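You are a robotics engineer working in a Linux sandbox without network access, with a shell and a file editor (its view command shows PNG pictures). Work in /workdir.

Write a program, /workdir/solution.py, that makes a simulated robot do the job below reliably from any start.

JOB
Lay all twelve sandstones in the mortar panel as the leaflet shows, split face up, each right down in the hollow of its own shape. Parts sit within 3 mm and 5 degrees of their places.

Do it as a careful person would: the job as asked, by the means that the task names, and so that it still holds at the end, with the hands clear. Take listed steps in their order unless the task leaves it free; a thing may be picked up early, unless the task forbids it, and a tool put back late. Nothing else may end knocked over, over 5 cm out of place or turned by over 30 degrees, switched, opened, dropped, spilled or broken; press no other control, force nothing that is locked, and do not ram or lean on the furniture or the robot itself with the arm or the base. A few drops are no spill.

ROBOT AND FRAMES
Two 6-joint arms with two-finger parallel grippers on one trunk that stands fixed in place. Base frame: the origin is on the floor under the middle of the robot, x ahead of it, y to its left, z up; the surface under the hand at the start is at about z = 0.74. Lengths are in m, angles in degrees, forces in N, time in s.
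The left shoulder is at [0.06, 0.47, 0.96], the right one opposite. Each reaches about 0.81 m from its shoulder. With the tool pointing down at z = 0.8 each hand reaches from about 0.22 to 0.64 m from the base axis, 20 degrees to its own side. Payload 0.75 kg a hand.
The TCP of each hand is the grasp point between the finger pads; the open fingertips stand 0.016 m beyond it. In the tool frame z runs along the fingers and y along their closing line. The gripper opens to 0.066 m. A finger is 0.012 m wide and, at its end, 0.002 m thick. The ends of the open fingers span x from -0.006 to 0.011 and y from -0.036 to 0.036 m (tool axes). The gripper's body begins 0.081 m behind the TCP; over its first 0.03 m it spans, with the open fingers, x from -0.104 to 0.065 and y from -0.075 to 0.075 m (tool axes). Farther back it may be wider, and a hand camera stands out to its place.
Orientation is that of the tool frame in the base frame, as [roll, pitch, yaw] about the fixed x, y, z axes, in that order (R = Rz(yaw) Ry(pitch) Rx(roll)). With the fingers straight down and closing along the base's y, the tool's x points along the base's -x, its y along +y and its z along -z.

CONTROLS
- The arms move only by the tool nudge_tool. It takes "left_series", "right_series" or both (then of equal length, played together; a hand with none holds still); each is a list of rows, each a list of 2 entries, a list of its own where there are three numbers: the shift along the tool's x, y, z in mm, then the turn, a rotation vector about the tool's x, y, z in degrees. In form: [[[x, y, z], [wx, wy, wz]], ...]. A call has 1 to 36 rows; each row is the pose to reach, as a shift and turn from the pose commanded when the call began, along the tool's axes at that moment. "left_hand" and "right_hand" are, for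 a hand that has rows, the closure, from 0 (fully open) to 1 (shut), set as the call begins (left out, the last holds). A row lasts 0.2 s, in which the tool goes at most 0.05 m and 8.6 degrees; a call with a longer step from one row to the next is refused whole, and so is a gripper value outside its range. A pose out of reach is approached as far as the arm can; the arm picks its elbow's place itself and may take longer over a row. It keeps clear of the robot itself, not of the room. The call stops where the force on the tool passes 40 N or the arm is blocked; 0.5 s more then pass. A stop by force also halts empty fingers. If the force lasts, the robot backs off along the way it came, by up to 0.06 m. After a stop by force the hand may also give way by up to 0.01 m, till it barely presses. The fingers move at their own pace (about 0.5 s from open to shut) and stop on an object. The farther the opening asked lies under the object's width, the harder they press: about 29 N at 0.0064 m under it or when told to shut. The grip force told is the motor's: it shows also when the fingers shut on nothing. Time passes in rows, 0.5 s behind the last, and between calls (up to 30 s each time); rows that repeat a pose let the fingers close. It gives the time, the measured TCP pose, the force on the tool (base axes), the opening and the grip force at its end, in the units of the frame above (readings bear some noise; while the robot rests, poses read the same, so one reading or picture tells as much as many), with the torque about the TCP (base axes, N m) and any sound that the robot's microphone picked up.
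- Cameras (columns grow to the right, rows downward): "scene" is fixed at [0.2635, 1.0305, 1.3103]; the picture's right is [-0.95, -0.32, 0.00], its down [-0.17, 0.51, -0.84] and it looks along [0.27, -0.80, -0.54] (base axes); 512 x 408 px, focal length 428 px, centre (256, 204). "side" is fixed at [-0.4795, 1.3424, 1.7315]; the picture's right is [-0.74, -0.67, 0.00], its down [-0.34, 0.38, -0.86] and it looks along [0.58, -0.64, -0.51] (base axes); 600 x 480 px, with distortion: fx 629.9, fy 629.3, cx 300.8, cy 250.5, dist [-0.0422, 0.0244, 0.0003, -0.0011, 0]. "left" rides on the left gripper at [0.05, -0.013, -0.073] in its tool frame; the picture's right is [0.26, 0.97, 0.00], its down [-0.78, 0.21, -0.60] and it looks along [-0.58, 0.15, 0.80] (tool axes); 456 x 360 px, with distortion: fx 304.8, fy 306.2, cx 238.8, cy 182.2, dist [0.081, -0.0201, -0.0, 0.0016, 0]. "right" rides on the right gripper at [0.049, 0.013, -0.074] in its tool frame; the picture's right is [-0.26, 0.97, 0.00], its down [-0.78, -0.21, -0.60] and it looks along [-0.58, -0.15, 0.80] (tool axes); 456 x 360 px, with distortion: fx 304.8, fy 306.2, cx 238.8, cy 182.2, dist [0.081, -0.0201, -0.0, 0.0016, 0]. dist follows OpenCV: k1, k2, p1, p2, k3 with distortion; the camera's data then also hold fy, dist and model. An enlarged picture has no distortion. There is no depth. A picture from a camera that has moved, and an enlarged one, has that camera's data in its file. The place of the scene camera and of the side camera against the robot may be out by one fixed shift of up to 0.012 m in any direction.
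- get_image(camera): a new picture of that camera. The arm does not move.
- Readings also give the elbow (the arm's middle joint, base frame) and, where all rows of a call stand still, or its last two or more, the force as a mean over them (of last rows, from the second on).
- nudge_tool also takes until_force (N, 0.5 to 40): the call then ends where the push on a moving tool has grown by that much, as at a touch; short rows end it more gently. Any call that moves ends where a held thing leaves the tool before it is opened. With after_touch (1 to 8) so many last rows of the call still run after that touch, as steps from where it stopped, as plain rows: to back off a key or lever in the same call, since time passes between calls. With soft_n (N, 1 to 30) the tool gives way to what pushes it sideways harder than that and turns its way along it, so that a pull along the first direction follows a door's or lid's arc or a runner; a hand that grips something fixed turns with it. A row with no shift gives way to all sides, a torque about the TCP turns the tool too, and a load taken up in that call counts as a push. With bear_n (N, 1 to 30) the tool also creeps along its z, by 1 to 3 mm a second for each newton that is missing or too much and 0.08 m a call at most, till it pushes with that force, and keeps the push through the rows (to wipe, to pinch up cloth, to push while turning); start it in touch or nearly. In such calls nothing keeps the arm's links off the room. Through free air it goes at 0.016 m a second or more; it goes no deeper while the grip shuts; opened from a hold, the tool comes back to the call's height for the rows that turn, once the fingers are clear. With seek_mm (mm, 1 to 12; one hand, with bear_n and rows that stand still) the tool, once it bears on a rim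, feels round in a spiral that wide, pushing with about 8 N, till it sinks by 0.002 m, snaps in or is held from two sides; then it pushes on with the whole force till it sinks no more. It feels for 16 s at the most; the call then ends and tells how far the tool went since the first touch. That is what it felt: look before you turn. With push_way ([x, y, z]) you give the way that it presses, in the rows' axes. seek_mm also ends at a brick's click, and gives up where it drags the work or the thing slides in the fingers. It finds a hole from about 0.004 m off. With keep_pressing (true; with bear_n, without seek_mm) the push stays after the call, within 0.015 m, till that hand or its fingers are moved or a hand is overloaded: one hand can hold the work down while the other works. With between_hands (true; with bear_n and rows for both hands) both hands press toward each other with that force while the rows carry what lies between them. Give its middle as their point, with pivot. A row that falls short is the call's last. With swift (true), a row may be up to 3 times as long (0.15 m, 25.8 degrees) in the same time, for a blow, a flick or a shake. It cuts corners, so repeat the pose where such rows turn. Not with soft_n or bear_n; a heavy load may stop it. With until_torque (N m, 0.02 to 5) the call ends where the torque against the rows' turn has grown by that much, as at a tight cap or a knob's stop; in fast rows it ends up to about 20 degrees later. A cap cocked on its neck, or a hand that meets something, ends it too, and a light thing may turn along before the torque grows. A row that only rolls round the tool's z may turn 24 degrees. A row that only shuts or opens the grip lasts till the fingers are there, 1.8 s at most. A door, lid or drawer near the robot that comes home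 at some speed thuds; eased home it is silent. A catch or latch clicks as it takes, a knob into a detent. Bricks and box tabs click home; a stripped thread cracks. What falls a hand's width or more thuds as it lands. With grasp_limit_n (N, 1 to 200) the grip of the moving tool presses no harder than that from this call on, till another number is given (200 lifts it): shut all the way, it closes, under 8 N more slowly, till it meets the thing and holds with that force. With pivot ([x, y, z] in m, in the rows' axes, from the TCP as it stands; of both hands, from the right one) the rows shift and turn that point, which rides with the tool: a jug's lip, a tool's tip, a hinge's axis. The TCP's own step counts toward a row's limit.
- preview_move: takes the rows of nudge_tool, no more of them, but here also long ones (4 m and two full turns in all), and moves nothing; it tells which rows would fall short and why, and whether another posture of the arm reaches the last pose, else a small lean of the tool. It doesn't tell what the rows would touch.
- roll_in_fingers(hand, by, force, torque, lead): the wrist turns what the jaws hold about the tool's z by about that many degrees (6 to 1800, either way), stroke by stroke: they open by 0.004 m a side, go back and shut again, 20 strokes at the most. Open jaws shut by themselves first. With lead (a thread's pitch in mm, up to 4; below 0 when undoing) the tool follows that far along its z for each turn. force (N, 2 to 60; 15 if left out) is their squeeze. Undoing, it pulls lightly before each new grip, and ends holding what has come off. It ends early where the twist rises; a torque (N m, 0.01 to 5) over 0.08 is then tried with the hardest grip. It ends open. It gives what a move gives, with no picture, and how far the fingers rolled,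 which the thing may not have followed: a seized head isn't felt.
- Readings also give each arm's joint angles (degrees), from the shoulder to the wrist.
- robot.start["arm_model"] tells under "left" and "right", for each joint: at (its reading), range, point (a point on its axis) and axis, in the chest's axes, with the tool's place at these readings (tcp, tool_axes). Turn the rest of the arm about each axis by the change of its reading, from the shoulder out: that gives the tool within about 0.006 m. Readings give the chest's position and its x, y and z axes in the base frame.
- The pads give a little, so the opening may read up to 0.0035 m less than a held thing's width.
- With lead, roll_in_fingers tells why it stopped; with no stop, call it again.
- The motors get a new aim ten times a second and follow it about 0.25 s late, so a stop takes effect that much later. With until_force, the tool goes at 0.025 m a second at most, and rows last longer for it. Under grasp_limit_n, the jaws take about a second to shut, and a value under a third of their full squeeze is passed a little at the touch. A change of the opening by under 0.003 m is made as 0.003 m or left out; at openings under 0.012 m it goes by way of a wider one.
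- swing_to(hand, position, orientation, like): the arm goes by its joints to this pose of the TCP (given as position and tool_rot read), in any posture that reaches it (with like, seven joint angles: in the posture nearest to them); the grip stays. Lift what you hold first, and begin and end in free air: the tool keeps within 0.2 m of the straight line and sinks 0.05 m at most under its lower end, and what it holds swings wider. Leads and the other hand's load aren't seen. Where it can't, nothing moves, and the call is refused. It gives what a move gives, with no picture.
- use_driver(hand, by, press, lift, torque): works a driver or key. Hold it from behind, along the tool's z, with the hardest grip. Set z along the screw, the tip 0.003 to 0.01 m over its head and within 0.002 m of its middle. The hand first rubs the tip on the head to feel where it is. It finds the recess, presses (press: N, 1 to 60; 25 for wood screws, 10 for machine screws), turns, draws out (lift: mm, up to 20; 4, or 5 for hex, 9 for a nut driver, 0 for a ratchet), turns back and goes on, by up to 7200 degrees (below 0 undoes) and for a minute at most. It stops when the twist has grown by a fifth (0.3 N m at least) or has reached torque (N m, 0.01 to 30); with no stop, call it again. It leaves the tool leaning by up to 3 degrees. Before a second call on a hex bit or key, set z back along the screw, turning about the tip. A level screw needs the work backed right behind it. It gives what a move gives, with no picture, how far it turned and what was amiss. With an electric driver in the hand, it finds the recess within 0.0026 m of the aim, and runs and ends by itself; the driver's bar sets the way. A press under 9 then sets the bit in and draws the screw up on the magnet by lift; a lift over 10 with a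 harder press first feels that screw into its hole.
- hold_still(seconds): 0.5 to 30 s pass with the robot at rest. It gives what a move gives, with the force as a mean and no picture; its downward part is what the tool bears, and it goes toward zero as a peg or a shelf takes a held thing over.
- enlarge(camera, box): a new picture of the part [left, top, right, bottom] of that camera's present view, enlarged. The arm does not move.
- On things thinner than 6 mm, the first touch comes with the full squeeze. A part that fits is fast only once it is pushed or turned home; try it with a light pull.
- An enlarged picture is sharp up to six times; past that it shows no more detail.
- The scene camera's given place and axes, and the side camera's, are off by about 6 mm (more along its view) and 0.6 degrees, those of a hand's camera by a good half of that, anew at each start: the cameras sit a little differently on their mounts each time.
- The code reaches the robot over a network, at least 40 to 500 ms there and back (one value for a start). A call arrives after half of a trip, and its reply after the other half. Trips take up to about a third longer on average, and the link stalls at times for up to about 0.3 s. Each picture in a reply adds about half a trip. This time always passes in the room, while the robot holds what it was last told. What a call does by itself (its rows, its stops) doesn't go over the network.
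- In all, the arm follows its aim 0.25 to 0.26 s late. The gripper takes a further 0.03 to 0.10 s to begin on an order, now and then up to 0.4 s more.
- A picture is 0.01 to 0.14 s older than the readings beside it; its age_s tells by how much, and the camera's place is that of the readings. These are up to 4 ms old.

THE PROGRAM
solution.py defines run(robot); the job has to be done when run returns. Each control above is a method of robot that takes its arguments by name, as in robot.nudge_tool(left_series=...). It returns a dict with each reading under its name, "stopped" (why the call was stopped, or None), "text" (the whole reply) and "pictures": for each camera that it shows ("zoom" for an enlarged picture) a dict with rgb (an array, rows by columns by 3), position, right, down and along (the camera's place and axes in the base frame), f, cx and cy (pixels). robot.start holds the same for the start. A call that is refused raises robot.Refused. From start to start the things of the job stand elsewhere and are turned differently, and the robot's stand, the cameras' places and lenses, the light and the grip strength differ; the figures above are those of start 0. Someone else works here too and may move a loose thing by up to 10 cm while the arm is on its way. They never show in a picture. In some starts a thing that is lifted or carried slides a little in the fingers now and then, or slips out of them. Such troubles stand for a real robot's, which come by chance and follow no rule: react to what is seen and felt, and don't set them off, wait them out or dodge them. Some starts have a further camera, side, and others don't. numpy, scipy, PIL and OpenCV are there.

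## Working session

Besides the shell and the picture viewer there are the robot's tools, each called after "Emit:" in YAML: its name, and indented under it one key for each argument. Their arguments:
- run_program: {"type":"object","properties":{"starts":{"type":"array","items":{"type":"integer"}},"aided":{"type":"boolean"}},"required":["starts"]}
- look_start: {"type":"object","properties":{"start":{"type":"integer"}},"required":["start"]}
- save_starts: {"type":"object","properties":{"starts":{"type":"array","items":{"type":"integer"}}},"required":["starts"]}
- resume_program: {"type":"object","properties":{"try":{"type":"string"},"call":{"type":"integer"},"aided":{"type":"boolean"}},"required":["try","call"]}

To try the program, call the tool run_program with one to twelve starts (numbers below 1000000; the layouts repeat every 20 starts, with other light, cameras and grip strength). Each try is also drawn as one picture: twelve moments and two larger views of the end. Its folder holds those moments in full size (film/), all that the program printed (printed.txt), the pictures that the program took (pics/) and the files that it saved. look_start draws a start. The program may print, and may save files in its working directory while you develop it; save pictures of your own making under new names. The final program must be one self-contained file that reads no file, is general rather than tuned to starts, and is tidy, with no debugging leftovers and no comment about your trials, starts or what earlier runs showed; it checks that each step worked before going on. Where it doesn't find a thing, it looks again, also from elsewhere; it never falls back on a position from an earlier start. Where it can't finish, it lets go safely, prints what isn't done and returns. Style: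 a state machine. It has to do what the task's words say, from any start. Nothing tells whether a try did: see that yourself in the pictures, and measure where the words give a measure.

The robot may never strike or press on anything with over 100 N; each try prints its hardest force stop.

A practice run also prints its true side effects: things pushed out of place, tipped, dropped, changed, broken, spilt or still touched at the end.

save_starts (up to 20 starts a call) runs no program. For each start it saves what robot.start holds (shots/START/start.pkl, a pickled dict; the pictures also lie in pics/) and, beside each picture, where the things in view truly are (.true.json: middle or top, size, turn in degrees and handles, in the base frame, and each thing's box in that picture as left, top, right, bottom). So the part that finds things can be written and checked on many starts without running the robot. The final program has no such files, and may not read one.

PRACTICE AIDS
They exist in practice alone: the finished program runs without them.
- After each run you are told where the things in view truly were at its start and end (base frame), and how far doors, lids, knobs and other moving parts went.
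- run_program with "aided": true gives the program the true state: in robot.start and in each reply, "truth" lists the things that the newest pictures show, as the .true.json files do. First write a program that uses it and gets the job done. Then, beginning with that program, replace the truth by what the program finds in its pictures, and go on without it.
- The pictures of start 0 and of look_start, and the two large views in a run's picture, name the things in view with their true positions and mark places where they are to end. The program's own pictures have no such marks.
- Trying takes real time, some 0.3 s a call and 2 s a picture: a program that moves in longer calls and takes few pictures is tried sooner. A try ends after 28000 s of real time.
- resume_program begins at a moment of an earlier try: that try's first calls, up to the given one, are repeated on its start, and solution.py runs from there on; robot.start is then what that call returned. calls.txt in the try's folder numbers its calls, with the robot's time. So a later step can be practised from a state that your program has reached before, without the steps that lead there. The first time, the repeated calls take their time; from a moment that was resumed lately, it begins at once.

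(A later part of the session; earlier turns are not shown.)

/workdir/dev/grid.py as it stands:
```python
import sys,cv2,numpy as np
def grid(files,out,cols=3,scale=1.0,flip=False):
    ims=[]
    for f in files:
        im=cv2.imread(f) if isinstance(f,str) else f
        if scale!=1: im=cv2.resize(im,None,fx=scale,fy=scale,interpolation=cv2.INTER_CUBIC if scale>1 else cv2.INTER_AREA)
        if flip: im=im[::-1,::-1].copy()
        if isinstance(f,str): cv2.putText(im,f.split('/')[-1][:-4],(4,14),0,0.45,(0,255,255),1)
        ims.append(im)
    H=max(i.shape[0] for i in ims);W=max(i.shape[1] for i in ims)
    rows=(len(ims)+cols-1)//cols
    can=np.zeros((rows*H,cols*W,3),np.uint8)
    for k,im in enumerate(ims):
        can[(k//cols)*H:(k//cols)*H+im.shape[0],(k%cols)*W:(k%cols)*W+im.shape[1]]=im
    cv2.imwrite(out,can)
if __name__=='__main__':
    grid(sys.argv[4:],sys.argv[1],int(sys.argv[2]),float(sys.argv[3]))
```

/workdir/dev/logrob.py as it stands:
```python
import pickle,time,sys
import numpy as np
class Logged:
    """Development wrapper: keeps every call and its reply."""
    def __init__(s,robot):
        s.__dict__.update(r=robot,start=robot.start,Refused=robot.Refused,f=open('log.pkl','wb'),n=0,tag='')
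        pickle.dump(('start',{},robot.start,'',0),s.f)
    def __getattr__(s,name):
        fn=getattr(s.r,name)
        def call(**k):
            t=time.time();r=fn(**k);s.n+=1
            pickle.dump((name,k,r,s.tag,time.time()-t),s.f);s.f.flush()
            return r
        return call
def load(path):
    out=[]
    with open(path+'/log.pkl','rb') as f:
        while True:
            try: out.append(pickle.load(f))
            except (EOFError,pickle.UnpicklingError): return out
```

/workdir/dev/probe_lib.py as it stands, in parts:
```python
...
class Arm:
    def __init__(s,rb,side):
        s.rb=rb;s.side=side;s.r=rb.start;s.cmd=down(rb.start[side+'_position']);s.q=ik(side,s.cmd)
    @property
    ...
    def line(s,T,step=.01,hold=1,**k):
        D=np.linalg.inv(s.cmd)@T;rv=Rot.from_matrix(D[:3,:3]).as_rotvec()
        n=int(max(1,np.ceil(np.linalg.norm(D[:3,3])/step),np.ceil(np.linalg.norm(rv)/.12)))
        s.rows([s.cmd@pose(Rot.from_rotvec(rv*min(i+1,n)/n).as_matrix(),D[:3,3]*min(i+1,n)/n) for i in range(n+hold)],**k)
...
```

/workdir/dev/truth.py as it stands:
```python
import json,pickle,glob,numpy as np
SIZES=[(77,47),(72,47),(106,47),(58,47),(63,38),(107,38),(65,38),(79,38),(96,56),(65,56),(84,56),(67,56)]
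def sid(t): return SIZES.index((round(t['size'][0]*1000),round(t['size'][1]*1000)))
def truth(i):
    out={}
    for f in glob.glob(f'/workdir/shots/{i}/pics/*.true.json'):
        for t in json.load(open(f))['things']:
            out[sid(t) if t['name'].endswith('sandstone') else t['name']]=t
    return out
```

```bash
mkdir -p /workdir/src; cd /workdir; cat > src/a_geometry.py <<'E'
"""Lay twelve sandstones in the mortar panel, in the order and places of the leaflet.

Panel and stones are located by fitting their drawings to the edges in the pictures.  The
panel is also the target on which the arms and hand cameras are calibrated.  A state machine
(class Job) fetches, lays and checks one stone after the other.
Lengths are in m and angles in degrees unless a name says otherwise; poses are 4x4 matrices.
"""
import cv2
import numpy as np
from scipy.ndimage import gaussian_filter1d
from scipy.optimize import least_squares
from scipy.spatial.transform import Rotation

# ---------------------------------------------------------------------------------------------
# Poses
# ---------------------------------------------------------------------------------------------

X, Y, Z = np.eye(3)
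inv, norm = np.linalg.inv, np.linalg.norm


def pose(R=None, p=(0.0, 0.0, 0.0)):
    T = np.eye(4)
    if R is not None:
        T[:3, :3] = R
    T[:3, 3] = p
    return T


def shift(x=0.0, y=0.0, z=0.0):
    return pose(p=(x, y, z))


def rot(axis, angle):
    return cv2.Rodrigues(np.radians(angle) * axis)[0]


def turn(axis, angle):
    return pose(rot(axis, angle))


def twist_pose(v):
    """Pose of a rotation vector (rad) followed by a shift."""
    return pose(cv2.Rodrigues(np.asarray(v[:3], float))[0], v[3:])


def pose_twist(T):
    return np.r_[Rotation.from_matrix(T[:3, :3]).as_rotvec(), T[:3, 3]]


def apply(T, points):
    return np.asarray(points) @ T[:3, :3].T + T[:3, 3]


def unit(v):
    return v / np.maximum(norm(v, axis=-1, keepdims=True), 1e-12)


def wrap(angle):
    return (angle + 180.0) % 360.0 - 180.0


def yaw_of(T):
    return np.degrees(np.arctan2(T[1, 0] - T[0, 1], T[0, 0] + T[1, 1]))


def tilt_of(T):
    return np.degrees(np.arccos(np.clip(T[2, 2], -1.0, 1.0)))


def flat(x, y, z, yaw):
    return pose(rot(Z, yaw), (x, y, z))


def levelled(T, z=None):
    return flat(T[0, 3], T[1, 3], T[2, 3] if z is None else z, yaw_of(T))


def weights(turn_deg, shift_m):
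    """Information matrix of a pose, from the spread of its turns and shifts."""
    spread = np.r_[np.radians(np.broadcast_to(turn_deg, 3)), np.broadcast_to(shift_m, 3)]
    return np.diag(spread ** -2.0)


def inward_normals(outline):
    along = unit(np.roll(outline, -1, 0) - outline)
    return np.c_[-along[:, 1], along[:, 0]]


def inset(outline, by):
    """Convex, counter-clockwise outline with every side moved inward."""
    n = inward_normals(outline)
    m = np.roll(n, 1, 0)
    return outline + by * (n + m) / (1.0 + (n * m).sum(1))[:, None]


def at_height(outline, z):
    return np.c_[outline, np.full(len(outline), z)]


def rectangle(half_x, half_y):
    return np.array([[-half_x, -half_y], [half_x, -half_y], [half_x, half_y], [-half_x, half_y]])


# ---------------------------------------------------------------------------------------------
# The panel and its stones, as the leaflet draws them
# ---------------------------------------------------------------------------------------------
# Panel frame: origin in the middle of the plane of the mortar ribs, label on the -y side.
# Stone frame: origin in the centre of the underside, axes as the panel's once it is laid.

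TABLE_Z = 0.74
BOARD_HEIGHT = 0.012
PANEL_HEIGHT = 0.026
RIB_Z = TABLE_Z + PANEL_HEIGHT
HOLLOW_DEPTH = 0.012
PANEL_OUTLINE = rectangle(0.176, 0.1025)
FIELD = rectangle(0.162, 0.0885)
HALF_RIB, HALF_JOINT = 0.003, 0.006
BED_JOINTS_MM = (88.5, 29.5, -20.5, -88.5)
CROSS_JOINTS_MM = (  # per row: x of each joint at the row's upper and lower side
    ((-71.6, -84.2), (-14.8, 2.9), (106.4, 90.2)),
    ((-100.9, -85.1), (22.0, 6.2), (69.1, 87.3)),
    ((-52.4, -69.4), (-4.2, 10.3), (94.2, 82.0)))
LEAFLET_ROWS = (  # steps 2 to 4: colour and thickness (mm) of each stone
    (("brown", 26), ("yellow", 24), ("beige", 25), ("orange", 26)),
    (("beige", 25), ("red", 26), ("yellow", 24), ("cream", 25)),
    (("orange", 24), ("cream", 25), ("brown", 26), ("yellow", 24)))
SPLIT_RELIEF = 0.002  # the rim of a split face lies about so far under its highest point


class Edges:
    """Points along the straight edges of a drawing, with the edges' directions."""

    def __init__(self):
        self.points, self.along = np.zeros((0, 3)), np.zeros((0, 3))
        self.faces, self.kind = np.zeros((0, 2, 3)), np.zeros(0, int)

    def add(self, a, b, faces, kind, spacing):
        """faces: the outward normals of the two faces that meet in the edge."""
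        count = max(2, int(round(norm(b - a) / spacing)))
        t = (np.arange(count)[:, None] + 0.75) / (count + 0.5)
        self.points = np.r_[self.points, a + t * (b - a)]
        self.along = np.r_[self.along, np.tile(unit(b - a), (count, 1))]
        self.faces = np.r_[self.faces, np.tile(faces, (count, 1, 1))]
        self.kind = np.r_[self.kind, np.full(count, kind)]


RIB_EDGE, FRAME_EDGE, TOP_EDGE, FOOT_EDGE, CORNER_EDGE = range(5)


class Prism:
    """Upright convex body over an outline."""

    def __init__(self, outline, low, high):
        self.outline = outline
        self.foot, self.top = at_height(outline, low), at_height(outline, high)
        self.corners = np.r_[self.foot, self.top]
        self.sides = -at_height(inward_normals(outline), 0.0)
        self.planes = np.r_[self.sides, [Z, -Z]]
        self.offsets = np.r_[(self.sides * self.foot).sum(1), high, -low]

    def distance(self, T, points):
        """About how far the points lie outside the body at pose T (negative: inside)."""
        return (apply(inv(T), points) @ self.planes.T - self.offsets).max(-1)

    def hides(self, T, eye, points, margin):
        """Which points the body at pose T hides from the eye."""
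        to_body = inv(T)
        eye = apply(to_body, eye)
        rate = (apply(to_body, points) - eye) @ self.planes.T
        rate[abs(rate) < 1e-9] = 1e-9
        t = (self.offsets + margin - self.planes @ eye) / rate
        enter = np.where(rate < 0, t, 0.0).max(1)
        leave = np.where(rate > 0, t, 1.0).min(1)
        return enter < np.minimum(leave, 1.0)


class Stone(Prism):
    def __init__(self, row, column, cell, colour, thickness):
        outline = inset(cell, HALF_JOINT)
        moments = cv2.moments(np.float32(outline * 1000))
        centre = np.array([moments["m10"], moments["m01"]]) / moments["m00"] / 1000
        self.row, self.colour, self.thickness = row, colour, thickness
        self.name = f"{colour} stone (row {row + 1}, place {column + 1})"
        self.height = thickness - SPLIT_RELIEF
        super().__init__(outline - centre, 0.0, self.height)
        self.seat = shift(*centre, -HOLLOW_DEPTH)
        self.hollow = inset(cell, HALF_RIB)
        self.width = np.ptp(outline[:, 1])
        self.mid_y = (self.outline[:, 1].min() + self.outline[:, 1].max()) / 2
        self.radius = norm(self.outline, axis=1).max()
        self.edges = Edges()
        for k, side in enumerate(self.sides):
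            n = (k + 1) % 4
            self.edges.add(self.top[k], self.top[n], (side, Z), TOP_EDGE, 0.005)
            self.edges.add(self.foot[k], self.foot[n], (side, -Z), FOOT_EDGE, 0.005)
            self.edges.add(self.foot[n], self.top[n], (side, self.sides[n]), CORNER_EDGE, 0.005)


def draw_stones():
    stones = []
    for row, (joints, kinds) in enumerate(zip(CROSS_JOINTS_MM, LEAFLET_ROWS)):
        upper, lower = BED_JOINTS_MM[row:row + 2]
        ends = [(FIELD[0, 0] * 1000,) * 2, *joints, (FIELD[1, 0] * 1000,) * 2]
        for column, (colour, thickness) in enumerate(kinds):
            left, right = ends[column:column + 2]
            cell = [[left[1], lower], [right[1], lower], [right[0], upper], [left[0], upper]]
            stones.append(Stone(row, column, np.array(cell) / 1000, colour, thickness / 1000))
    return stones


STONES = draw_stones()


class Panel(Prism):
    def __init__(self):
        super().__init__(PANEL_OUTLINE, -PANEL_HEIGHT, 0.0)
        self.edges = Edges()
        for stone in STONES:
            rim = at_height(stone.hollow, 0.0)
            for k, wall in enumerate(at_height(inward_normals(stone.hollow), 0.0)):
                self.edges.add(rim[k], rim[(k + 1) % 4], (wall, Z), RIB_EDGE, 0.008)
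        border = at_height(inset(FIELD, -0.0008), 0.0)
        for k, side in enumerate(self.sides):
            n = (k + 1) % 4
            self.edges.add(border[n], border[k], (Z, Z), RIB_EDGE, 0.008)
            self.edges.add(self.top[k], self.top[n], (side, Z), FRAME_EDGE, 0.008)


PANEL = Panel()

E
cat > src/b_kinematics.py <<'E'
# ---------------------------------------------------------------------------------------------
# Kinematics
# ---------------------------------------------------------------------------------------------
# Joint vectors hold the six joints that move, signed as on the right arm.

SHOULDER = {"left": np.array([0.06, 0.47, 0.96]), "right": np.array([0.06, -0.47, 0.96])}
UPPER_ARM, FOREARM, HAND = np.array([0.06, 0.0, 0.3]), 0.3, 0.2
JOINT_SIGNS = {"left": np.array([-1, 1, 1, -1, 1, -1]), "right": np.ones(6)}
JOINT_LOW = np.array([-120.0, -60.0, 16.0, -120.0, 12.0, -170.0])
JOINT_HIGH = np.array([120.0, 68.5, 150.0, 120.0, 123.0, 170.0])
HAND_TO_TOOL = np.array([[0.0, 0.0, 1.0], [0.0, 1.0, 0.0], [-1.0, 0.0, 0.0]])
FINGERS_DOWN = pose(np.diag([-1.0, 1.0, -1.0]))
FINGERTIP = 0.016
FULL_OPENING = 0.066


def chain(side, q):
    """Tool pose, and a point on and the direction of every joint's axis."""
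    R1 = rot(Z, q[0])
    R2 = R1 @ rot(Y, q[1])
    R3 = R2 @ rot(Y, q[2] - 90.0)
    R4 = R3 @ rot(X, q[3])
    R5 = R4 @ rot(Y, q[4])
    elbow = SHOULDER[side] + R2 @ UPPER_ARM
    wrist = elbow + FOREARM * R3[:, 0]
    tool = pose(R5 @ rot(X, q[5]) @ HAND_TO_TOOL, wrist + HAND * R5[:, 0])
    points = np.array([SHOULDER[side], SHOULDER[side], elbow, wrist, wrist, wrist])
    return tool, points, np.array([Z, R1[:, 1], R1[:, 1], R3[:, 0], R4[:, 1], R5[:, 0]])


def forward(side, q):
    return chain(side, q)[0]


def inverse(side, T):
    """Joints, elbow up, for a tool pose; None if the arm is too short."""
    wrist = T[:3, 3] - HAND * T[:3, 2] - SHOULDER[side]
    upper, reach = norm(UPPER_ARM), norm(wrist)
    if not 0.1 < reach < upper + FOREARM:
        return None
    crank = np.arctan2(UPPER_ARM[0], UPPER_ARM[2])
    rise = np.arccos((upper ** 2 + reach ** 2 - FOREARM ** 2) / (2 * upper * reach))
    bend = np.arccos((reach ** 2 - upper ** 2 - FOREARM ** 2) / (2 * upper * FOREARM))
    q = np.degrees([np.arctan2(wrist[1], wrist[0]),
                    np.arctan2(norm(wrist[:2]), wrist[2]) - rise - crank, bend + crank])
    M = (rot(Z, q[0]) @ rot(Y, q[1] + q[2] - 90.0)).T @ T[:3, :3] @ HAND_TO_TOOL.T
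    return np.r_[q, np.degrees([np.arctan2(M[1, 0], -M[2, 0]), np.arccos(np.clip(M[0, 0], -1, 1)),
                                np.arctan2(M[0, 1], M[0, 2])])]


def within_limits(q, margin=0.0):
    return q is not None and (q > JOINT_LOW + margin).all() and (q < JOINT_HIGH - margin).all()


def hand_pose(point, yaw=0.0, pitch=0.0):
    """Fingers down, camera looking toward yaw; with pitch the fingers lean that way too."""
    return pose(rot(Z, yaw) @ rot(Y, -pitch), point) @ FINGERS_DOWN


E
cat > src/c_vision.py <<'E'
# ---------------------------------------------------------------------------------------------
# Pictures, and fitting a drawing to them
# ---------------------------------------------------------------------------------------------

class View:
    """An undistorted picture with the pose of its camera."""

    def __init__(self, picture):
        self.rgb = np.asarray(picture["rgb"])
        self.log = np.log(self.rgb.astype(np.float32) + 12.0)
        self.f = float(picture["f"])
        self.centre = np.array([picture["cx"], picture["cy"]], float)
        axes = np.c_[picture["right"], picture["down"], picture["along"]]
        self.told = pose(Rotation.from_matrix(axes).as_matrix(), picture["position"])
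        self.camera = self.told
        self.clear = np.ones(self.rgb.shape[:2], np.uint8)

    @property
    def eye(self):
        return self.camera[:3, 3]

    def project(self, points):
        c = apply(inv(self.camera), points)
        return self.centre + self.f * c[..., :2] / np.maximum(c[..., 2:], 1e-3)

    def sample(self, image, pixels):
        pixels = np.float32(pixels)
        grid = pixels.reshape(-1, pixels.shape[-2], 2)
        values = cv2.remap(image, grid, None, cv2.INTER_LINEAR, borderMode=cv2.BORDER_REPLICATE)
        return values.reshape(pixels.shape[:-1] + image.shape[2:])

    def shows(self, pixels, border=2):
        """Which pixels lie in the picture and are not behind the fingers."""
        height, width = self.clear.shape
        column, row = np.rint(np.clip(pixels, -1, 1e4)).astype(int).T
        inside = (column >= border) & (column < width - border) & (row >= border) & (row < height - border)
        return inside & (self.clear[np.clip(row, 0, height - 1), np.clip(column, 0, width - 1)] > 0)

    def from_above(self, corner, size, z, cell):
        """The plane at height z as a map (rows along y), and where that map is known."""
        plane = np.array([[cell, 0, corner[0]], [0, cell, corner[1]], [0, 0, z], [0, 0, 1]])
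        lens = np.array([[self.f, 0, self.centre[0]], [0, self.f, self.centre[1]], [0, 0, 1]])
        H = lens @ inv(self.camera)[:3] @ plane
        shape = tuple(int(round(s / cell)) for s in size)
        flags = cv2.INTER_LINEAR | cv2.WARP_INVERSE_MAP
        fine = H @ np.array([[0.5, 0, -0.25], [0, 0.5, -0.25], [0, 0, 1]])
        image = cv2.warpPerspective(self.log, fine, (2 * shape[0], 2 * shape[1]), flags=flags,
                                    borderMode=cv2.BORDER_REPLICATE)
        known = cv2.warpPerspective(self.clear, H, shape, flags=flags) > 0
        columns, rows = np.meshgrid(np.arange(shape[0]), np.arange(shape[1]))
        ahead = H[2, 0] * columns + H[2, 1] * rows + H[2, 2] > 0.01
        return cv2.resize(image, shape, interpolation=cv2.INTER_AREA), known & ahead


EDGE_CONTRAST = np.array([0.10, 0.06, 0.022, 0.022, 0.022])  # per kind: what counts as a clear edge
EDGE_SPREAD = np.array([0.2, 0.4, 0.6, 0.4, 0.3]) / 1000     # per kind: how true it runs


def colour_change(d):
    """Size of a change of log colour; changes of hue count more than those of brightness."""
    grey = d.mean(-1, keepdims=True)
    return np.sqrt(grey[..., 0] ** 2 + 4.0 * ((d - grey) ** 2).sum(-1))


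class EdgeSearch:
    """The edges in a picture that lie near a body's drawn edges."""

    def __init__(self, body, T, view, reach, hidden_by):
        edges = body.edges
        points = apply(T, edges.points)
        facing = np.einsum("nfk,nk->nf", edges.faces @ T[:3, :3].T, unit(view.eye - points))
        pixels = view.project(points)
        seen = (facing.max(1) > 0.12) & view.shows(pixels)
        seen &= (edges.kind != FRAME_EDGE) | (facing[:, 0] < 0)
        for other, other_pose in hidden_by:
            seen &= ~other.hides(other_pose, view.eye, points, 0.002)
        along = view.project(points + 0.001 * edges.along @ T[:3, :3].T) - pixels
        scale = view.f / norm(points - view.eye, axis=1)
        seen &= norm(along, axis=1) > 0.0002 * scale
        self.view, self.count = view, int(seen.sum())
        self.points, self.kind = edges.points[seen], edges.kind[seen]
        self.pixels, self.scale = pixels[seen], scale[seen]
        self.outline = facing[seen].min(1) < 0
        along = along[seen]
        self.normal = unit(np.c_[-along[:, 1], along[:, 0]])
        self.floor = np.hypot(0.35, EDGE_SPREAD[self.kind] * self.scale)
        if self.count:
            self.find(along, reach)

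    def find(self, along, reach):
        """Keep the three clearest changes of colour across each point of the drawing."""
        half = int(np.clip(reach * np.median(self.scale), 3, 40) * 2) + 8
        steps = np.arange(-half, half + 1) * 0.5
        across = self.pixels[:, None] + steps[None, :, None] * self.normal[:, None]
        profile = np.mean([self.view.sample(self.view.log, across + mm * along[:, None])
                           for mm in (-1.6, -0.8, 0.0, 0.8, 1.6)], axis=0)
        sharp = 5.0 * gaussian_filter1d(profile, 1.8, axis=1, order=1, mode="nearest")
        soft = 5.0 * gaussian_filter1d(profile, 7.0, axis=1, order=1, mode="nearest")
        strength = np.minimum(colour_change(sharp - soft), colour_change(sharp))
        ribs = self.kind == RIB_EDGE
        strength[ribs] = np.maximum(sharp[ribs, :, 2], 0.0)
        left, mid, right = strength[:, :-2], strength[:, 1:-1], strength[:, 2:]
        peaks = np.where((mid >= left) & (mid > right), mid, 0.0)
        peaks[:, :4] = peaks[:, -4:] = 0.0
        best = np.argsort(-peaks, axis=1)[:, :3]
        a, b, c, height = (np.take_along_axis(v, best, 1) for v in (left, mid, right, peaks))
        self.offsets = steps[best + 1] + 0.25 * np.clip((c - a) / np.maximum(2 * b - a - c, 1e-6), -1, 1)
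        contrast = np.maximum(EDGE_CONTRAST[self.kind][:, None], 0.3 * height[:, :1])
        self.clarity = height ** 2 / (height ** 2 + contrast ** 2)

    def pull(self, T, blur):
        """Normal equations that draw the body toward the edges, and each point's support."""
        M = inv(self.view.camera) @ T
        c = apply(M, self.points)
        depth = np.maximum(c[:, 2:], 0.01)
        pixels = self.view.centre + self.view.f * c[:, :2] / depth
        miss = self.offsets - ((pixels - self.pixels) * self.normal).sum(1)[:, None]
        spread = np.hypot(self.floor, blur * self.scale)
        likely = self.clarity * np.exp(-0.5 * (miss / (1.5 * spread[:, None])) ** 2)
        share = likely / (likely.sum(1, keepdims=True) + 0.15)
        push = np.c_[self.normal, -(self.normal * c[:, :2] / depth).sum(1)] * self.view.f / depth
        push = push @ M[:3, :3]
        J = np.c_[np.cross(self.points, push), push] / (2.0 * spread[:, None])
        return (J.T * share.sum(1)) @ J, J.T @ ((share * miss).sum(1) / (2.0 * spread)), likely.max(1)


class Fit:
    """A body's pose as fitted to the edges in some views, starting from and held near a guess.

    support: the share of the drawn edges in view that the pictures confirm;
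    seen: how many points of the drawing were in view; info: how sure the pictures are of the pose.
    """

    def __init__(self, body, views, guess, hold, reaches, hidden_by=(), start=None):
        self.body, self.pose = body, guess if start is None else start
        self.support, self.seen, self.info = 0.0, 0, np.zeros((6, 6))
        for stage, reach in enumerate(reaches):
            searches = [EdgeSearch(body, self.pose, view, reach, hidden_by) for view in views]
            self.searches = [s for s in searches if s.count]
            self.seen = sum(s.count for s in self.searches)
            if self.seen < 8:
                self.support = 0.0
                return
            last = stage == len(reaches) - 1
            for blur in reach * np.array([0.25, 0.15, 0.0, 0.0] if last else [0.45, 0.35, 0.25, 0.15]):
                pulls = [s.pull(self.pose, blur) for s in self.searches]
                self.info = sum(p[0] for p in pulls)
                force = sum(p[1] for p in pulls) - hold @ pose_twist(inv(guess) @ self.pose)
                self.pose = self.pose @ twist_pose(np.linalg.solve(self.info + hold, force))
            self.supports = np.concatenate([p[2] for p in pulls])
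            self.support = float(self.supports.mean())


def strongest(score, count, apart):
    """Rows and columns of the highest peaks of a map."""
    peaks = (score >= cv2.dilate(score, np.ones((apart, apart), np.uint8))) & (score > 0)
    rows, columns = np.nonzero(peaks)
    order = np.argsort(-score[rows, columns])[:count]
    return list(zip(rows[order], columns[order]))


def search_panel(view, hidden_by=(), near=None):
    """Look for the pattern of the ribs anywhere on the table, or round a pose; the best Fit."""
    cell, radius = 0.003, 0.21
    middle, half = ((0.5, 0.1), np.array([0.5, 0.7])) if near is None else (near[:2, 3], np.full(2, 0.33))
    image, known = view.from_above(middle - half, 2 * half, RIB_Z, cell)
    blue = image[..., 2]
    ridges = np.minimum(cv2.morphologyEx(blue, cv2.MORPH_TOPHAT, np.ones((5, 5), np.uint8)), 0.4)
    ridges = cv2.GaussianBlur(ridges * known, (0, 0), 1.0)
    n = int(radius / cell)
    found = []
    for yaw in np.arange(0.0, 360.0, 4.0) if near is None else yaw_of(near) + np.arange(-12.0, 13.0, 3.0):
        ribs, field = np.zeros((2, 2 * n + 1, 2 * n + 1), np.float32)

        def corners(outline):
            return np.int32(np.rint(outline @ rot(Z, yaw)[:2, :2].T / cell) + n)

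        cv2.polylines(ribs, [corners(inset(s.hollow, -HALF_RIB)) for s in STONES], True, 1.0, 2)
        cv2.fillConvexPoly(field, corners(PANEL_OUTLINE), 1.0)
        score = cv2.matchTemplate(ridges, ribs / ribs.sum() - field / field.sum(), cv2.TM_CCORR)
        for row, column in strongest(score, 2, 9):
            x, y = middle - half + (np.array([column, row]) + n) * cell
            found.append((score[row, column], flat(x, y, RIB_Z, yaw)))
    found.sort(key=lambda item: -item[0])
    fits = [Fit(PANEL, [view], T, weights(6.0, 0.03), (0.02, 0.014, 0.009, 0.005, 0.003),
                [(body, T @ place) for body, place in hidden_by]) for _, T in found[:6]]
    return max(fits, key=lambda fit: fit.support * min(fit.seen, 200), default=None)


E
cat > dev/lib.py <<'E'
import glob
for _f in sorted(glob.glob('/workdir/src/*.py')): exec(compile(open(_f).read(),_f,'exec'))
import sys; sys.path.insert(0,'/workdir/dev')
from logrob import load
from truth import truth,sid
from grid import grid
np.set_printoptions(suppress=True,linewidth=200,precision=2)
def told_tool(r,side): return pose(Rotation.from_euler('xyz',r[side+'_tool_rot'],degrees=True).as_matrix(),r[side+'_position'])
def drawfit(im,view,body,T,col=(0,255,0)):
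    for u in view.project(apply(T,body.edges.points)):
        if abs(u).max()<1e4: cv2.circle(im,(int(u[0]*16),int(u[1]*16)),10,col,-1,cv2.LINE_AA,4)
    return im
def drawsupport(im,fit,k=0):
    o=0
    for i,s in enumerate(fit.searches):
        if i==k:
            for u,w in zip(s.view.project(apply(fit.pose,s.points)),fit.supports[o:o+s.count]):
                cv2.circle(im,(int(u[0]*16),int(u[1]*16)),16,(0,int(255*min(1,w*1.3)),int(255*(1-w))),-1,cv2.LINE_AA,4)
        o+=s.count
    return im
E
cat > dev/t_panel.py <<'E'
from lib import *
import time,pickle
ims=[];out={}
for s in (2,7,11,0):
    tp=truth(s)['mortar panel'];TP=flat(*tp['centre'][:2],RIB_Z,tp['yaw']);obs=[]
    for name,k,r,tag,_ in load(f'/workdir/runs/004_start{s}'):
        if name=='nudge_tool': last=r;qc=tag[1]
        if name=='enlarge' and tag[1]=='cal':
            v=View(r['pictures']['zoom']);side=tag[0]
            dark=cv2.GaussianBlur(v.rgb.max(2),(0,0),2)<30
            v.clear=np.uint8(cv2.dilate(np.uint8(cv2.morphologyEx(np.uint8(dark),cv2.MORPH_OPEN,np.ones((9,9)))),np.ones((9,9)))==0)
            t=time.time();f=search_panel(v,near=TP);t=time.time()-t
            d=pose_twist(inv(TP)@f.pose)
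            #print(s,side,'sup %.2f seen %d t %.2f'%(f.support,f.seen,t),np.degrees(d[:3]),d[3:]*1000)
            obs.append(dict(side=side,M=inv(v.camera)@f.pose,info=f.info,sup=f.support,seen=f.seen,told=v.told,r=last,qc=qc))
            if s==7: ims.append(drawsupport(v.rgb[...,::-1].copy(),f))
    out[s]=obs;print(s,np.array([o['sup'] for o in obs]),t)
pickle.dump(out,open('/workdir/view/calobs.pkl','wb'))
grid(ims[:8]+ims[14:22],'/workdir/view/a.png',4,.85)
print([(np.ptp(s.outline[:,0])*1000).round(1) for s in STONES])
E
cd dev; python3 t_panel.py
```

```text
2 [0.76 0.81 0.8  0.72 0.55 0.86 0.81 0.78 0.79 0.25 0.77 0.73 0.8  0.78 0.71 0.65 0.66 0.67 0.56 0.69 0.66 0.73 0.69 0.42 0.71 0.72 0.58 0.64] 0.2373034954071045
7 [0.79 0.85 0.81 0.78 0.51 0.75 0.71 0.78 0.78 0.47 0.77 0.72 0.8  0.73 0.78 0.81 0.74 0.75 0.47 0.78 0.78 0.78 0.75 0.44 0.76 0.75 0.77 0.77] 0.24615979194641113
11 [0.71 0.72 0.82 0.82 0.42 0.69 0.74 0.69 0.8  0.44 0.75 0.73 0.63 0.78 0.66 0.54 0.6  0.64 0.35 0.67 0.66 0.59 0.67 0.34 0.62 0.67 0.64 0.62] 0.277799129486084
0 [0.78 0.81 0.81 0.8  0.7  0.83 0.8  0.66 0.71 0.55 0.81 0.79 0.67 0.81 0.66 0.71 0.73 0.69 0.26 0.71 0.64 0.72 0.76 0.28 0.75 0.68 0.66 0.67] 0.27636098861694336
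[np.float64(77.0), np.float64(71.6), np.float64(105.3), np.float64(57.9), np.float64(62.7), np.float64(106.5), np.float64(64.3), np.float64(78.3), np.float64(95.9), np.float64(64.6), np.float64(83.8), np.float64(66.8)]
```

View /workdir/view/a.png

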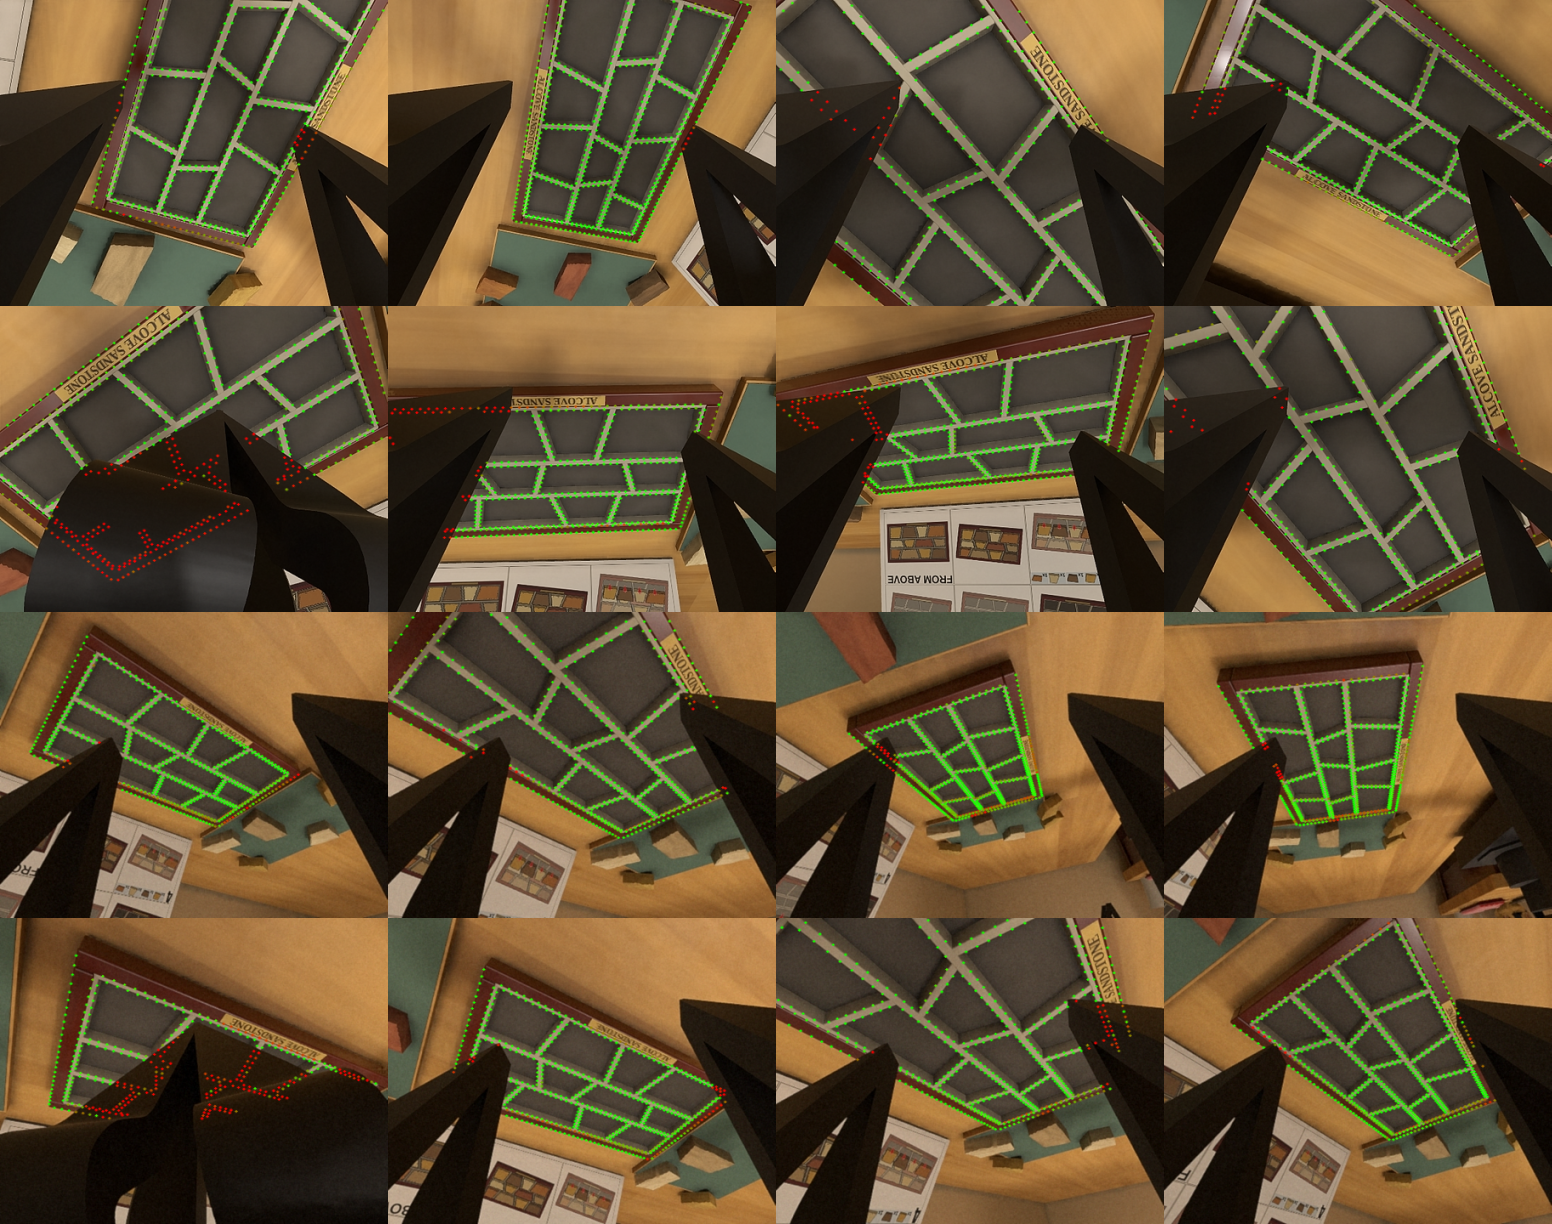

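```bash
cd /workdir/dev; cat > t_cal.py <<'E'
from lib import *
import pickle
obs=pickle.load(open('/workdir/view/calobs.pkl','rb'))
def gravity(side,q):
    T,P,A=chain(side,q);hand=P[3]+0.1*A[5]
    m=[((P[1]+P[2])/2,0.8,2),((P[2]+P[3])/2,0.8,3),(hand,1.0,6)]
    return np.array([sum(np.cross(c-P[j],-Z*w*9.81)@A[j] for c,w,n in m if j<n) for j in range(6)])
for s,O in obs.items():
    for o in O:
        side=o['side'];T=told_tool(o['r'],side);o['mount']=inv(T)@o['told']
        o['q']=np.delete(o['r'][side+'_joint angles'],2)*JOINT_SIGNS[side]
        o['qi']=inverse(side,o['told']@inv(O[0 if side=='left' else -1].get('mount',o['mount'])))
        o['tau']=gravity(side,o['q']);o['dq']=o['q']-o['qc']*JOINT_SIGNS[side]
for side in('left','right'):
    ms=np.array([pose_twist(o['mount']) for O in obs.values() for o in O if o['side']==side]);print(side,np.round(ms.mean(0),5).tolist(),ms.std(0)*1000)
    MM=twist_pose(ms.mean(0))
    for O in obs.values():
        for o in O:
            if o['side']==side:o['mount']=MM
def run(use,verbose=True):
  tot=[]
  for s,O in obs.items():
    tp=truth(s)['mortar panel'];TP=flat(*tp['centre'][:2],RIB_Z,tp['yaw'])
    for side in('left','right'):
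        oo=[o for o in O if o['side']==side and o['sup']>.45]
        sig=np.r_[[3]*6,[.003]*3,[.01]*3,[.004]*3,[.004]*3,[.5,.5,1],[.5]*6]*1.
        m=np.r_[[1]*6,[1]*6,['base' in use]*3,['tilt' in use]*3,['flex' in use]*3,['play' in use]*6]*1.
        def pred(x,o):
            x=x*m*sig;dq=x[:6].copy();dq[[1,2,4]]+=x[18:21]*o['tau'][[1,2,4]]
            dq+=x[21:27]*np.tanh((o['dq']-[0,1.2,.4,0,0,0])/np.array([.15,.5,.5,.15,.2,.3]))
            T=forward(side,o['q']+dq);S=shift(*SHOULDER[side])
            return S@twist_pose(np.r_[x[15:18],x[12:15]])@inv(S)@T@o['mount']@twist_pose(np.r_[x[9:12],x[6:9]])
        def err(x,o):
            C=TP@flat(*x[27:29]/1000,0,x[29]*.3)@inv(o['M'])
            return pose_twist(inv(pred(x[:27],o)@inv(o['mount']))@C@inv(o['mount']))
        def f(x):
            return np.r_[np.concatenate([err(x,o)/np.r_[[.003]*3,[.001]*3] for o in oo]),x]
        r=least_squares(f,np.zeros(30),loss='soft_l1');e=np.array([err(r.x,o) for o in oo]);x=r.x[:27]*m*sig
        tot.append(e)
        if verbose: print(s,side,'rms deg',np.degrees(e[:,:3].std(0)),'mm',e[:,3:].std(0)*1000,'dq',x[:6],'cam',x[6:9]*1000,np.degrees(x[9:12]),'base',x[12:15]*1000,'flex',x[18:21],'play',x[21:27])
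  e=np.concatenate(tot);print(use,np.degrees(e[:,:3].std(0)),e[:,3:].std(0)*1000)
run([],False);run(['base'],False);run(['flex'],False);run(['play'],False);run(['flex','base'],False);run(['flex','play'])
E
python3 t_cal.py
```

```text
left [-0.54372, -0.4186, 1.26484, 0.04895, -0.01301, -0.07419] [1.28 1.15 1.15 0.72 0.57 0.45]
right [-0.44863, -0.58346, 1.75938, 0.04869, 0.01298, -0.07361] [2.01 1.37 1.14 0.68 0.94 0.35]
[] [0.06 0.13 0.07] [0.44 0.45 0.65]
['base'] [0.06 0.12 0.06] [0.37 0.42 0.59]
['flex'] [0.07 0.12 0.07] [0.44 0.45 0.6 ]
['play'] [0.07 0.12 0.06] [0.42 0.43 0.6 ]
['flex', 'base'] [0.06 0.12 0.06] [0.37 0.42 0.57]
2 left rms deg [0.08 0.09 0.05] mm [0.35 0.47 0.77] dq [ 0.86 -0.42  0.51 -2.8  -2.12 -1.98] cam [-1.41 -2.09  0.6 ] [-0.12  0.09  0.04] base [0. 0. 0.] flex [ 0.02 -0.11  0.05] play [ 0.01 -0.04 -0.02  0.11 -0.02  0.  ]
2 right rms deg [0.09 0.14 0.09] mm [0.55 0.81 0.59] dq [-0.66 -0.56  0.22  2.58 -0.64 -6.02] cam [-0.34 -0.36 -2.82] [-0.19  0.1  -0.03] base [ 0. -0.  0.] flex [ 0.04 -0.08  0.17] play [-0.01 -0.03 -0.01 -0.05  0.02 -0.01]
7 left rms deg [0.1  0.21 0.04] mm [0.41 0.33 0.43] dq [-0.52  0.21 -0.11  1.25  0.41 -0.67] cam [-4.79 -0.9   2.09] [-0.1   0.24  0.26] base [-0. -0. -0.] flex [ 0.01 -0.1  -0.01] play [-0.01 -0.03  0.01  0.    0.05 -0.07]
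7 right rms deg [0.04 0.04 0.07] mm [0.51 0.33 0.38] dq [-0.19  0.28  0.36  0.15  1.11  2.59] cam [-1.65  1.96 -0.04] [ 0.41 -0.08  0.09] base [-0. -0.  0.] flex [-0.01 -0.14 -0.13] play [-0.   -0.03 -0.04 -0.07 -0.02 -0.05]
11 left rms deg [0.07 0.07 0.08] mm [0.54 0.34 0.63] dq [ 0.02 -0.66  0.65 -0.57 -2.49  1.79] cam [ 1.77 -1.85 -2.37] [ 0.02 -0.29 -0.19] base [0. 0. 0.] flex [0.03 0.   0.09] play [-0.01  0.01 -0.01  0.02 -0.01 -0.09]
11 right rms deg [0.05 0.1  0.06] mm [0.39 0.38 0.58] dq [ 0.79  0.29 -1.67 -2.69  0.64  2.12] cam [-1.78  2.17 -0.71] [ 0.4  -0.01  0.14] base [ 0. -0. -0.] flex [0.01 0.32 0.07] play [-0.02  0.05  0.03 -0.04 -0.05 -0.02]
0 left rms deg [0.04 0.05 0.06] mm [0.3  0.31 0.48] dq [ 0.44 -0.72  0.43 -1.52 -1.09  0.23] cam [ 1.64  5.35 -7.51] [ 0.04 -0.13 -0.15] base [ 0.  0. -0.] flex [0.01 0.03 0.25] play [-0.03 -0.02 -0.05 -0.01 -0.05 -0.  ]
0 right rms deg [0.04 0.06 0.04] mm [0.25 0.24 0.44] dq [ 0.98 -0.36  0.22 -2.56 -0.67  4.18] cam [-0.56  2.8   1.66] [-0.12  0.18  0.29] base [0. 0. 0.] flex [ 0.05 -0.05  0.16] play [-0.01  0.02 -0.01 -0.02 -0.05 -0.03]
['flex', 'play'] [0.07 0.11 0.06] [0.43 0.44 0.55]
```

```bash
cd /workdir/dev; cat > t_misc.py <<'E'
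from lib import *
import pickle
D=[]
for s in (2,7,11,0):
    for name,k,r,tag,_ in load(f'/workdir/runs/004_start{s}'):
        if name=='nudge_tool':
            side=tag[0];D.append((side,np.delete(r[side+'_joint angles'],2)*JOINT_SIGNS[side],np.array(r[side+'_position']),s,told_tool(r,side)))
def f(x):
    global UPPER_ARM,FOREARM,HAND
    UPPER_ARM=np.array([.06+x[0],0,.3+x[1]]);FOREARM=.3+x[2];HAND=.2+x[3]
    return np.concatenate([forward(sd,q)[:3,3]+x[4:7]*[1,1 if sd=='left' else -1,1]-p for sd,q,p,s,_ in D])*1000
print('before',f(np.zeros(7)).reshape(-1,3).mean(0),f(np.zeros(7)).reshape(-1,3).std(0))
o=least_squares(f,np.zeros(7));print(o.x*1000,o.fun.reshape(-1,3).std(0))
e=np.array([np.degrees(pose_twist(T@inv(forward(sd,q)))[:3]) for sd,q,p,s,T in D]);print(e.mean(0),e.std(0))
for i in range(20):
    t=truth(i)
    for k in range(12):
        c=np.array(t[k]['centre']);side='left' if c[1]>.15 else 'right';d=c-SHOULDER[side];r=np.hypot(*d[:2]);a=abs((t[k]['yaw']-np.degrees(np.arctan2(d[1],d[0]))+90)%180-90)
        if r-.1*np.cos(np.radians(a))>.585 or t[k]['tilt']>20: print((i,k,round(float(r),3),int(a),t[k]['tilt']),end=' ')
print()
C=np.array([truth(i)[k]['centre'] for i in range(20) for k in range(12)]);L=C[:,1]>.15
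print(C[L].min(0),C[L].max(0),C[~L].min(0),C[~L].max(0))
# stand: top front edge seen by the scene cameras; rectify at two heights
ims=[]
for z in (.74,.833):
  for i in (0,1,11):
    v=View(pickle.load(open(f'/workdir/shots/{i}/start.pkl','rb'))['pictures']['scene'])
    im,kn=v.from_above((0,-.7),(.5,1.5),z,.003);im=np.uint8(np.clip((np.exp(im)-12)*1.3,0,255)*kn[...,None])[...,::-1].copy()
    for x in (.1,.2,.3): cv2.line(im,(int(x/.003),0),(int(x/.003),499),(0,255,0))
    ims.append(im)
grid(ims,'/workdir/view/a.png',6,1.3)
E
python3 t_misc.py
```

```text
before [ 0.26  0.02 -0.49] [0.29 0.34 0.33]
[ 0.    0.    0.    0.   -0.26  0.16  0.49] [0.29 0.3  0.33]
[ 0.02 -0.01 -0.  ] [0.05 0.06 0.07]
(0, 0, 0.677, 45, 0) (1, 0, 0.669, 68, 0) (1, 3, 0.489, 25, 24) (1, 5, 0.676, 30, 0) (3, 0, 0.698, 55, 0) (3, 6, 0.33, 40, 22) (4, 0, 0.699, 27, 0) (5, 0, 0.695, 62, 0) (6, 0, 0.696, 23, 16) (6, 7, 0.598, 89, 0) (6, 10, 0.621, 82, 0) (7, 0, 0.697, 23, 17) (7, 1, 0.329, 87, 21) (8, 10, 0.662, 51, 16) (9, 0, 0.689, 5, 0) (9, 10, 0.662, 46, 0) (10, 0, 0.67, 63, 0) (10, 7, 0.6, 24, 32) (11, 0, 0.692, 6, 0) (11, 10, 0.626, 71, 0) (12, 0, 0.685, 39, 0) (13, 0, 0.682, 61, 0) (14, 0, 0.691, 63, 26) (15, 0, 0.659, 61, 0) (16, 0, 0.677, 60, 0) (16, 10, 0.672, 36, 0) (17, 0, 0.678, 25, 0) (18, 0, 0.745, 29, 0) (18, 5, 0.67, 41, 0) (18, 10, 0.669, 79, 0) (19, 0, 0.663, 67, 0) 
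[0.33 0.35 0.75] [0.68 0.75 0.76] [ 0.38 -0.34  0.76] [0.68 0.05 0.77]
```

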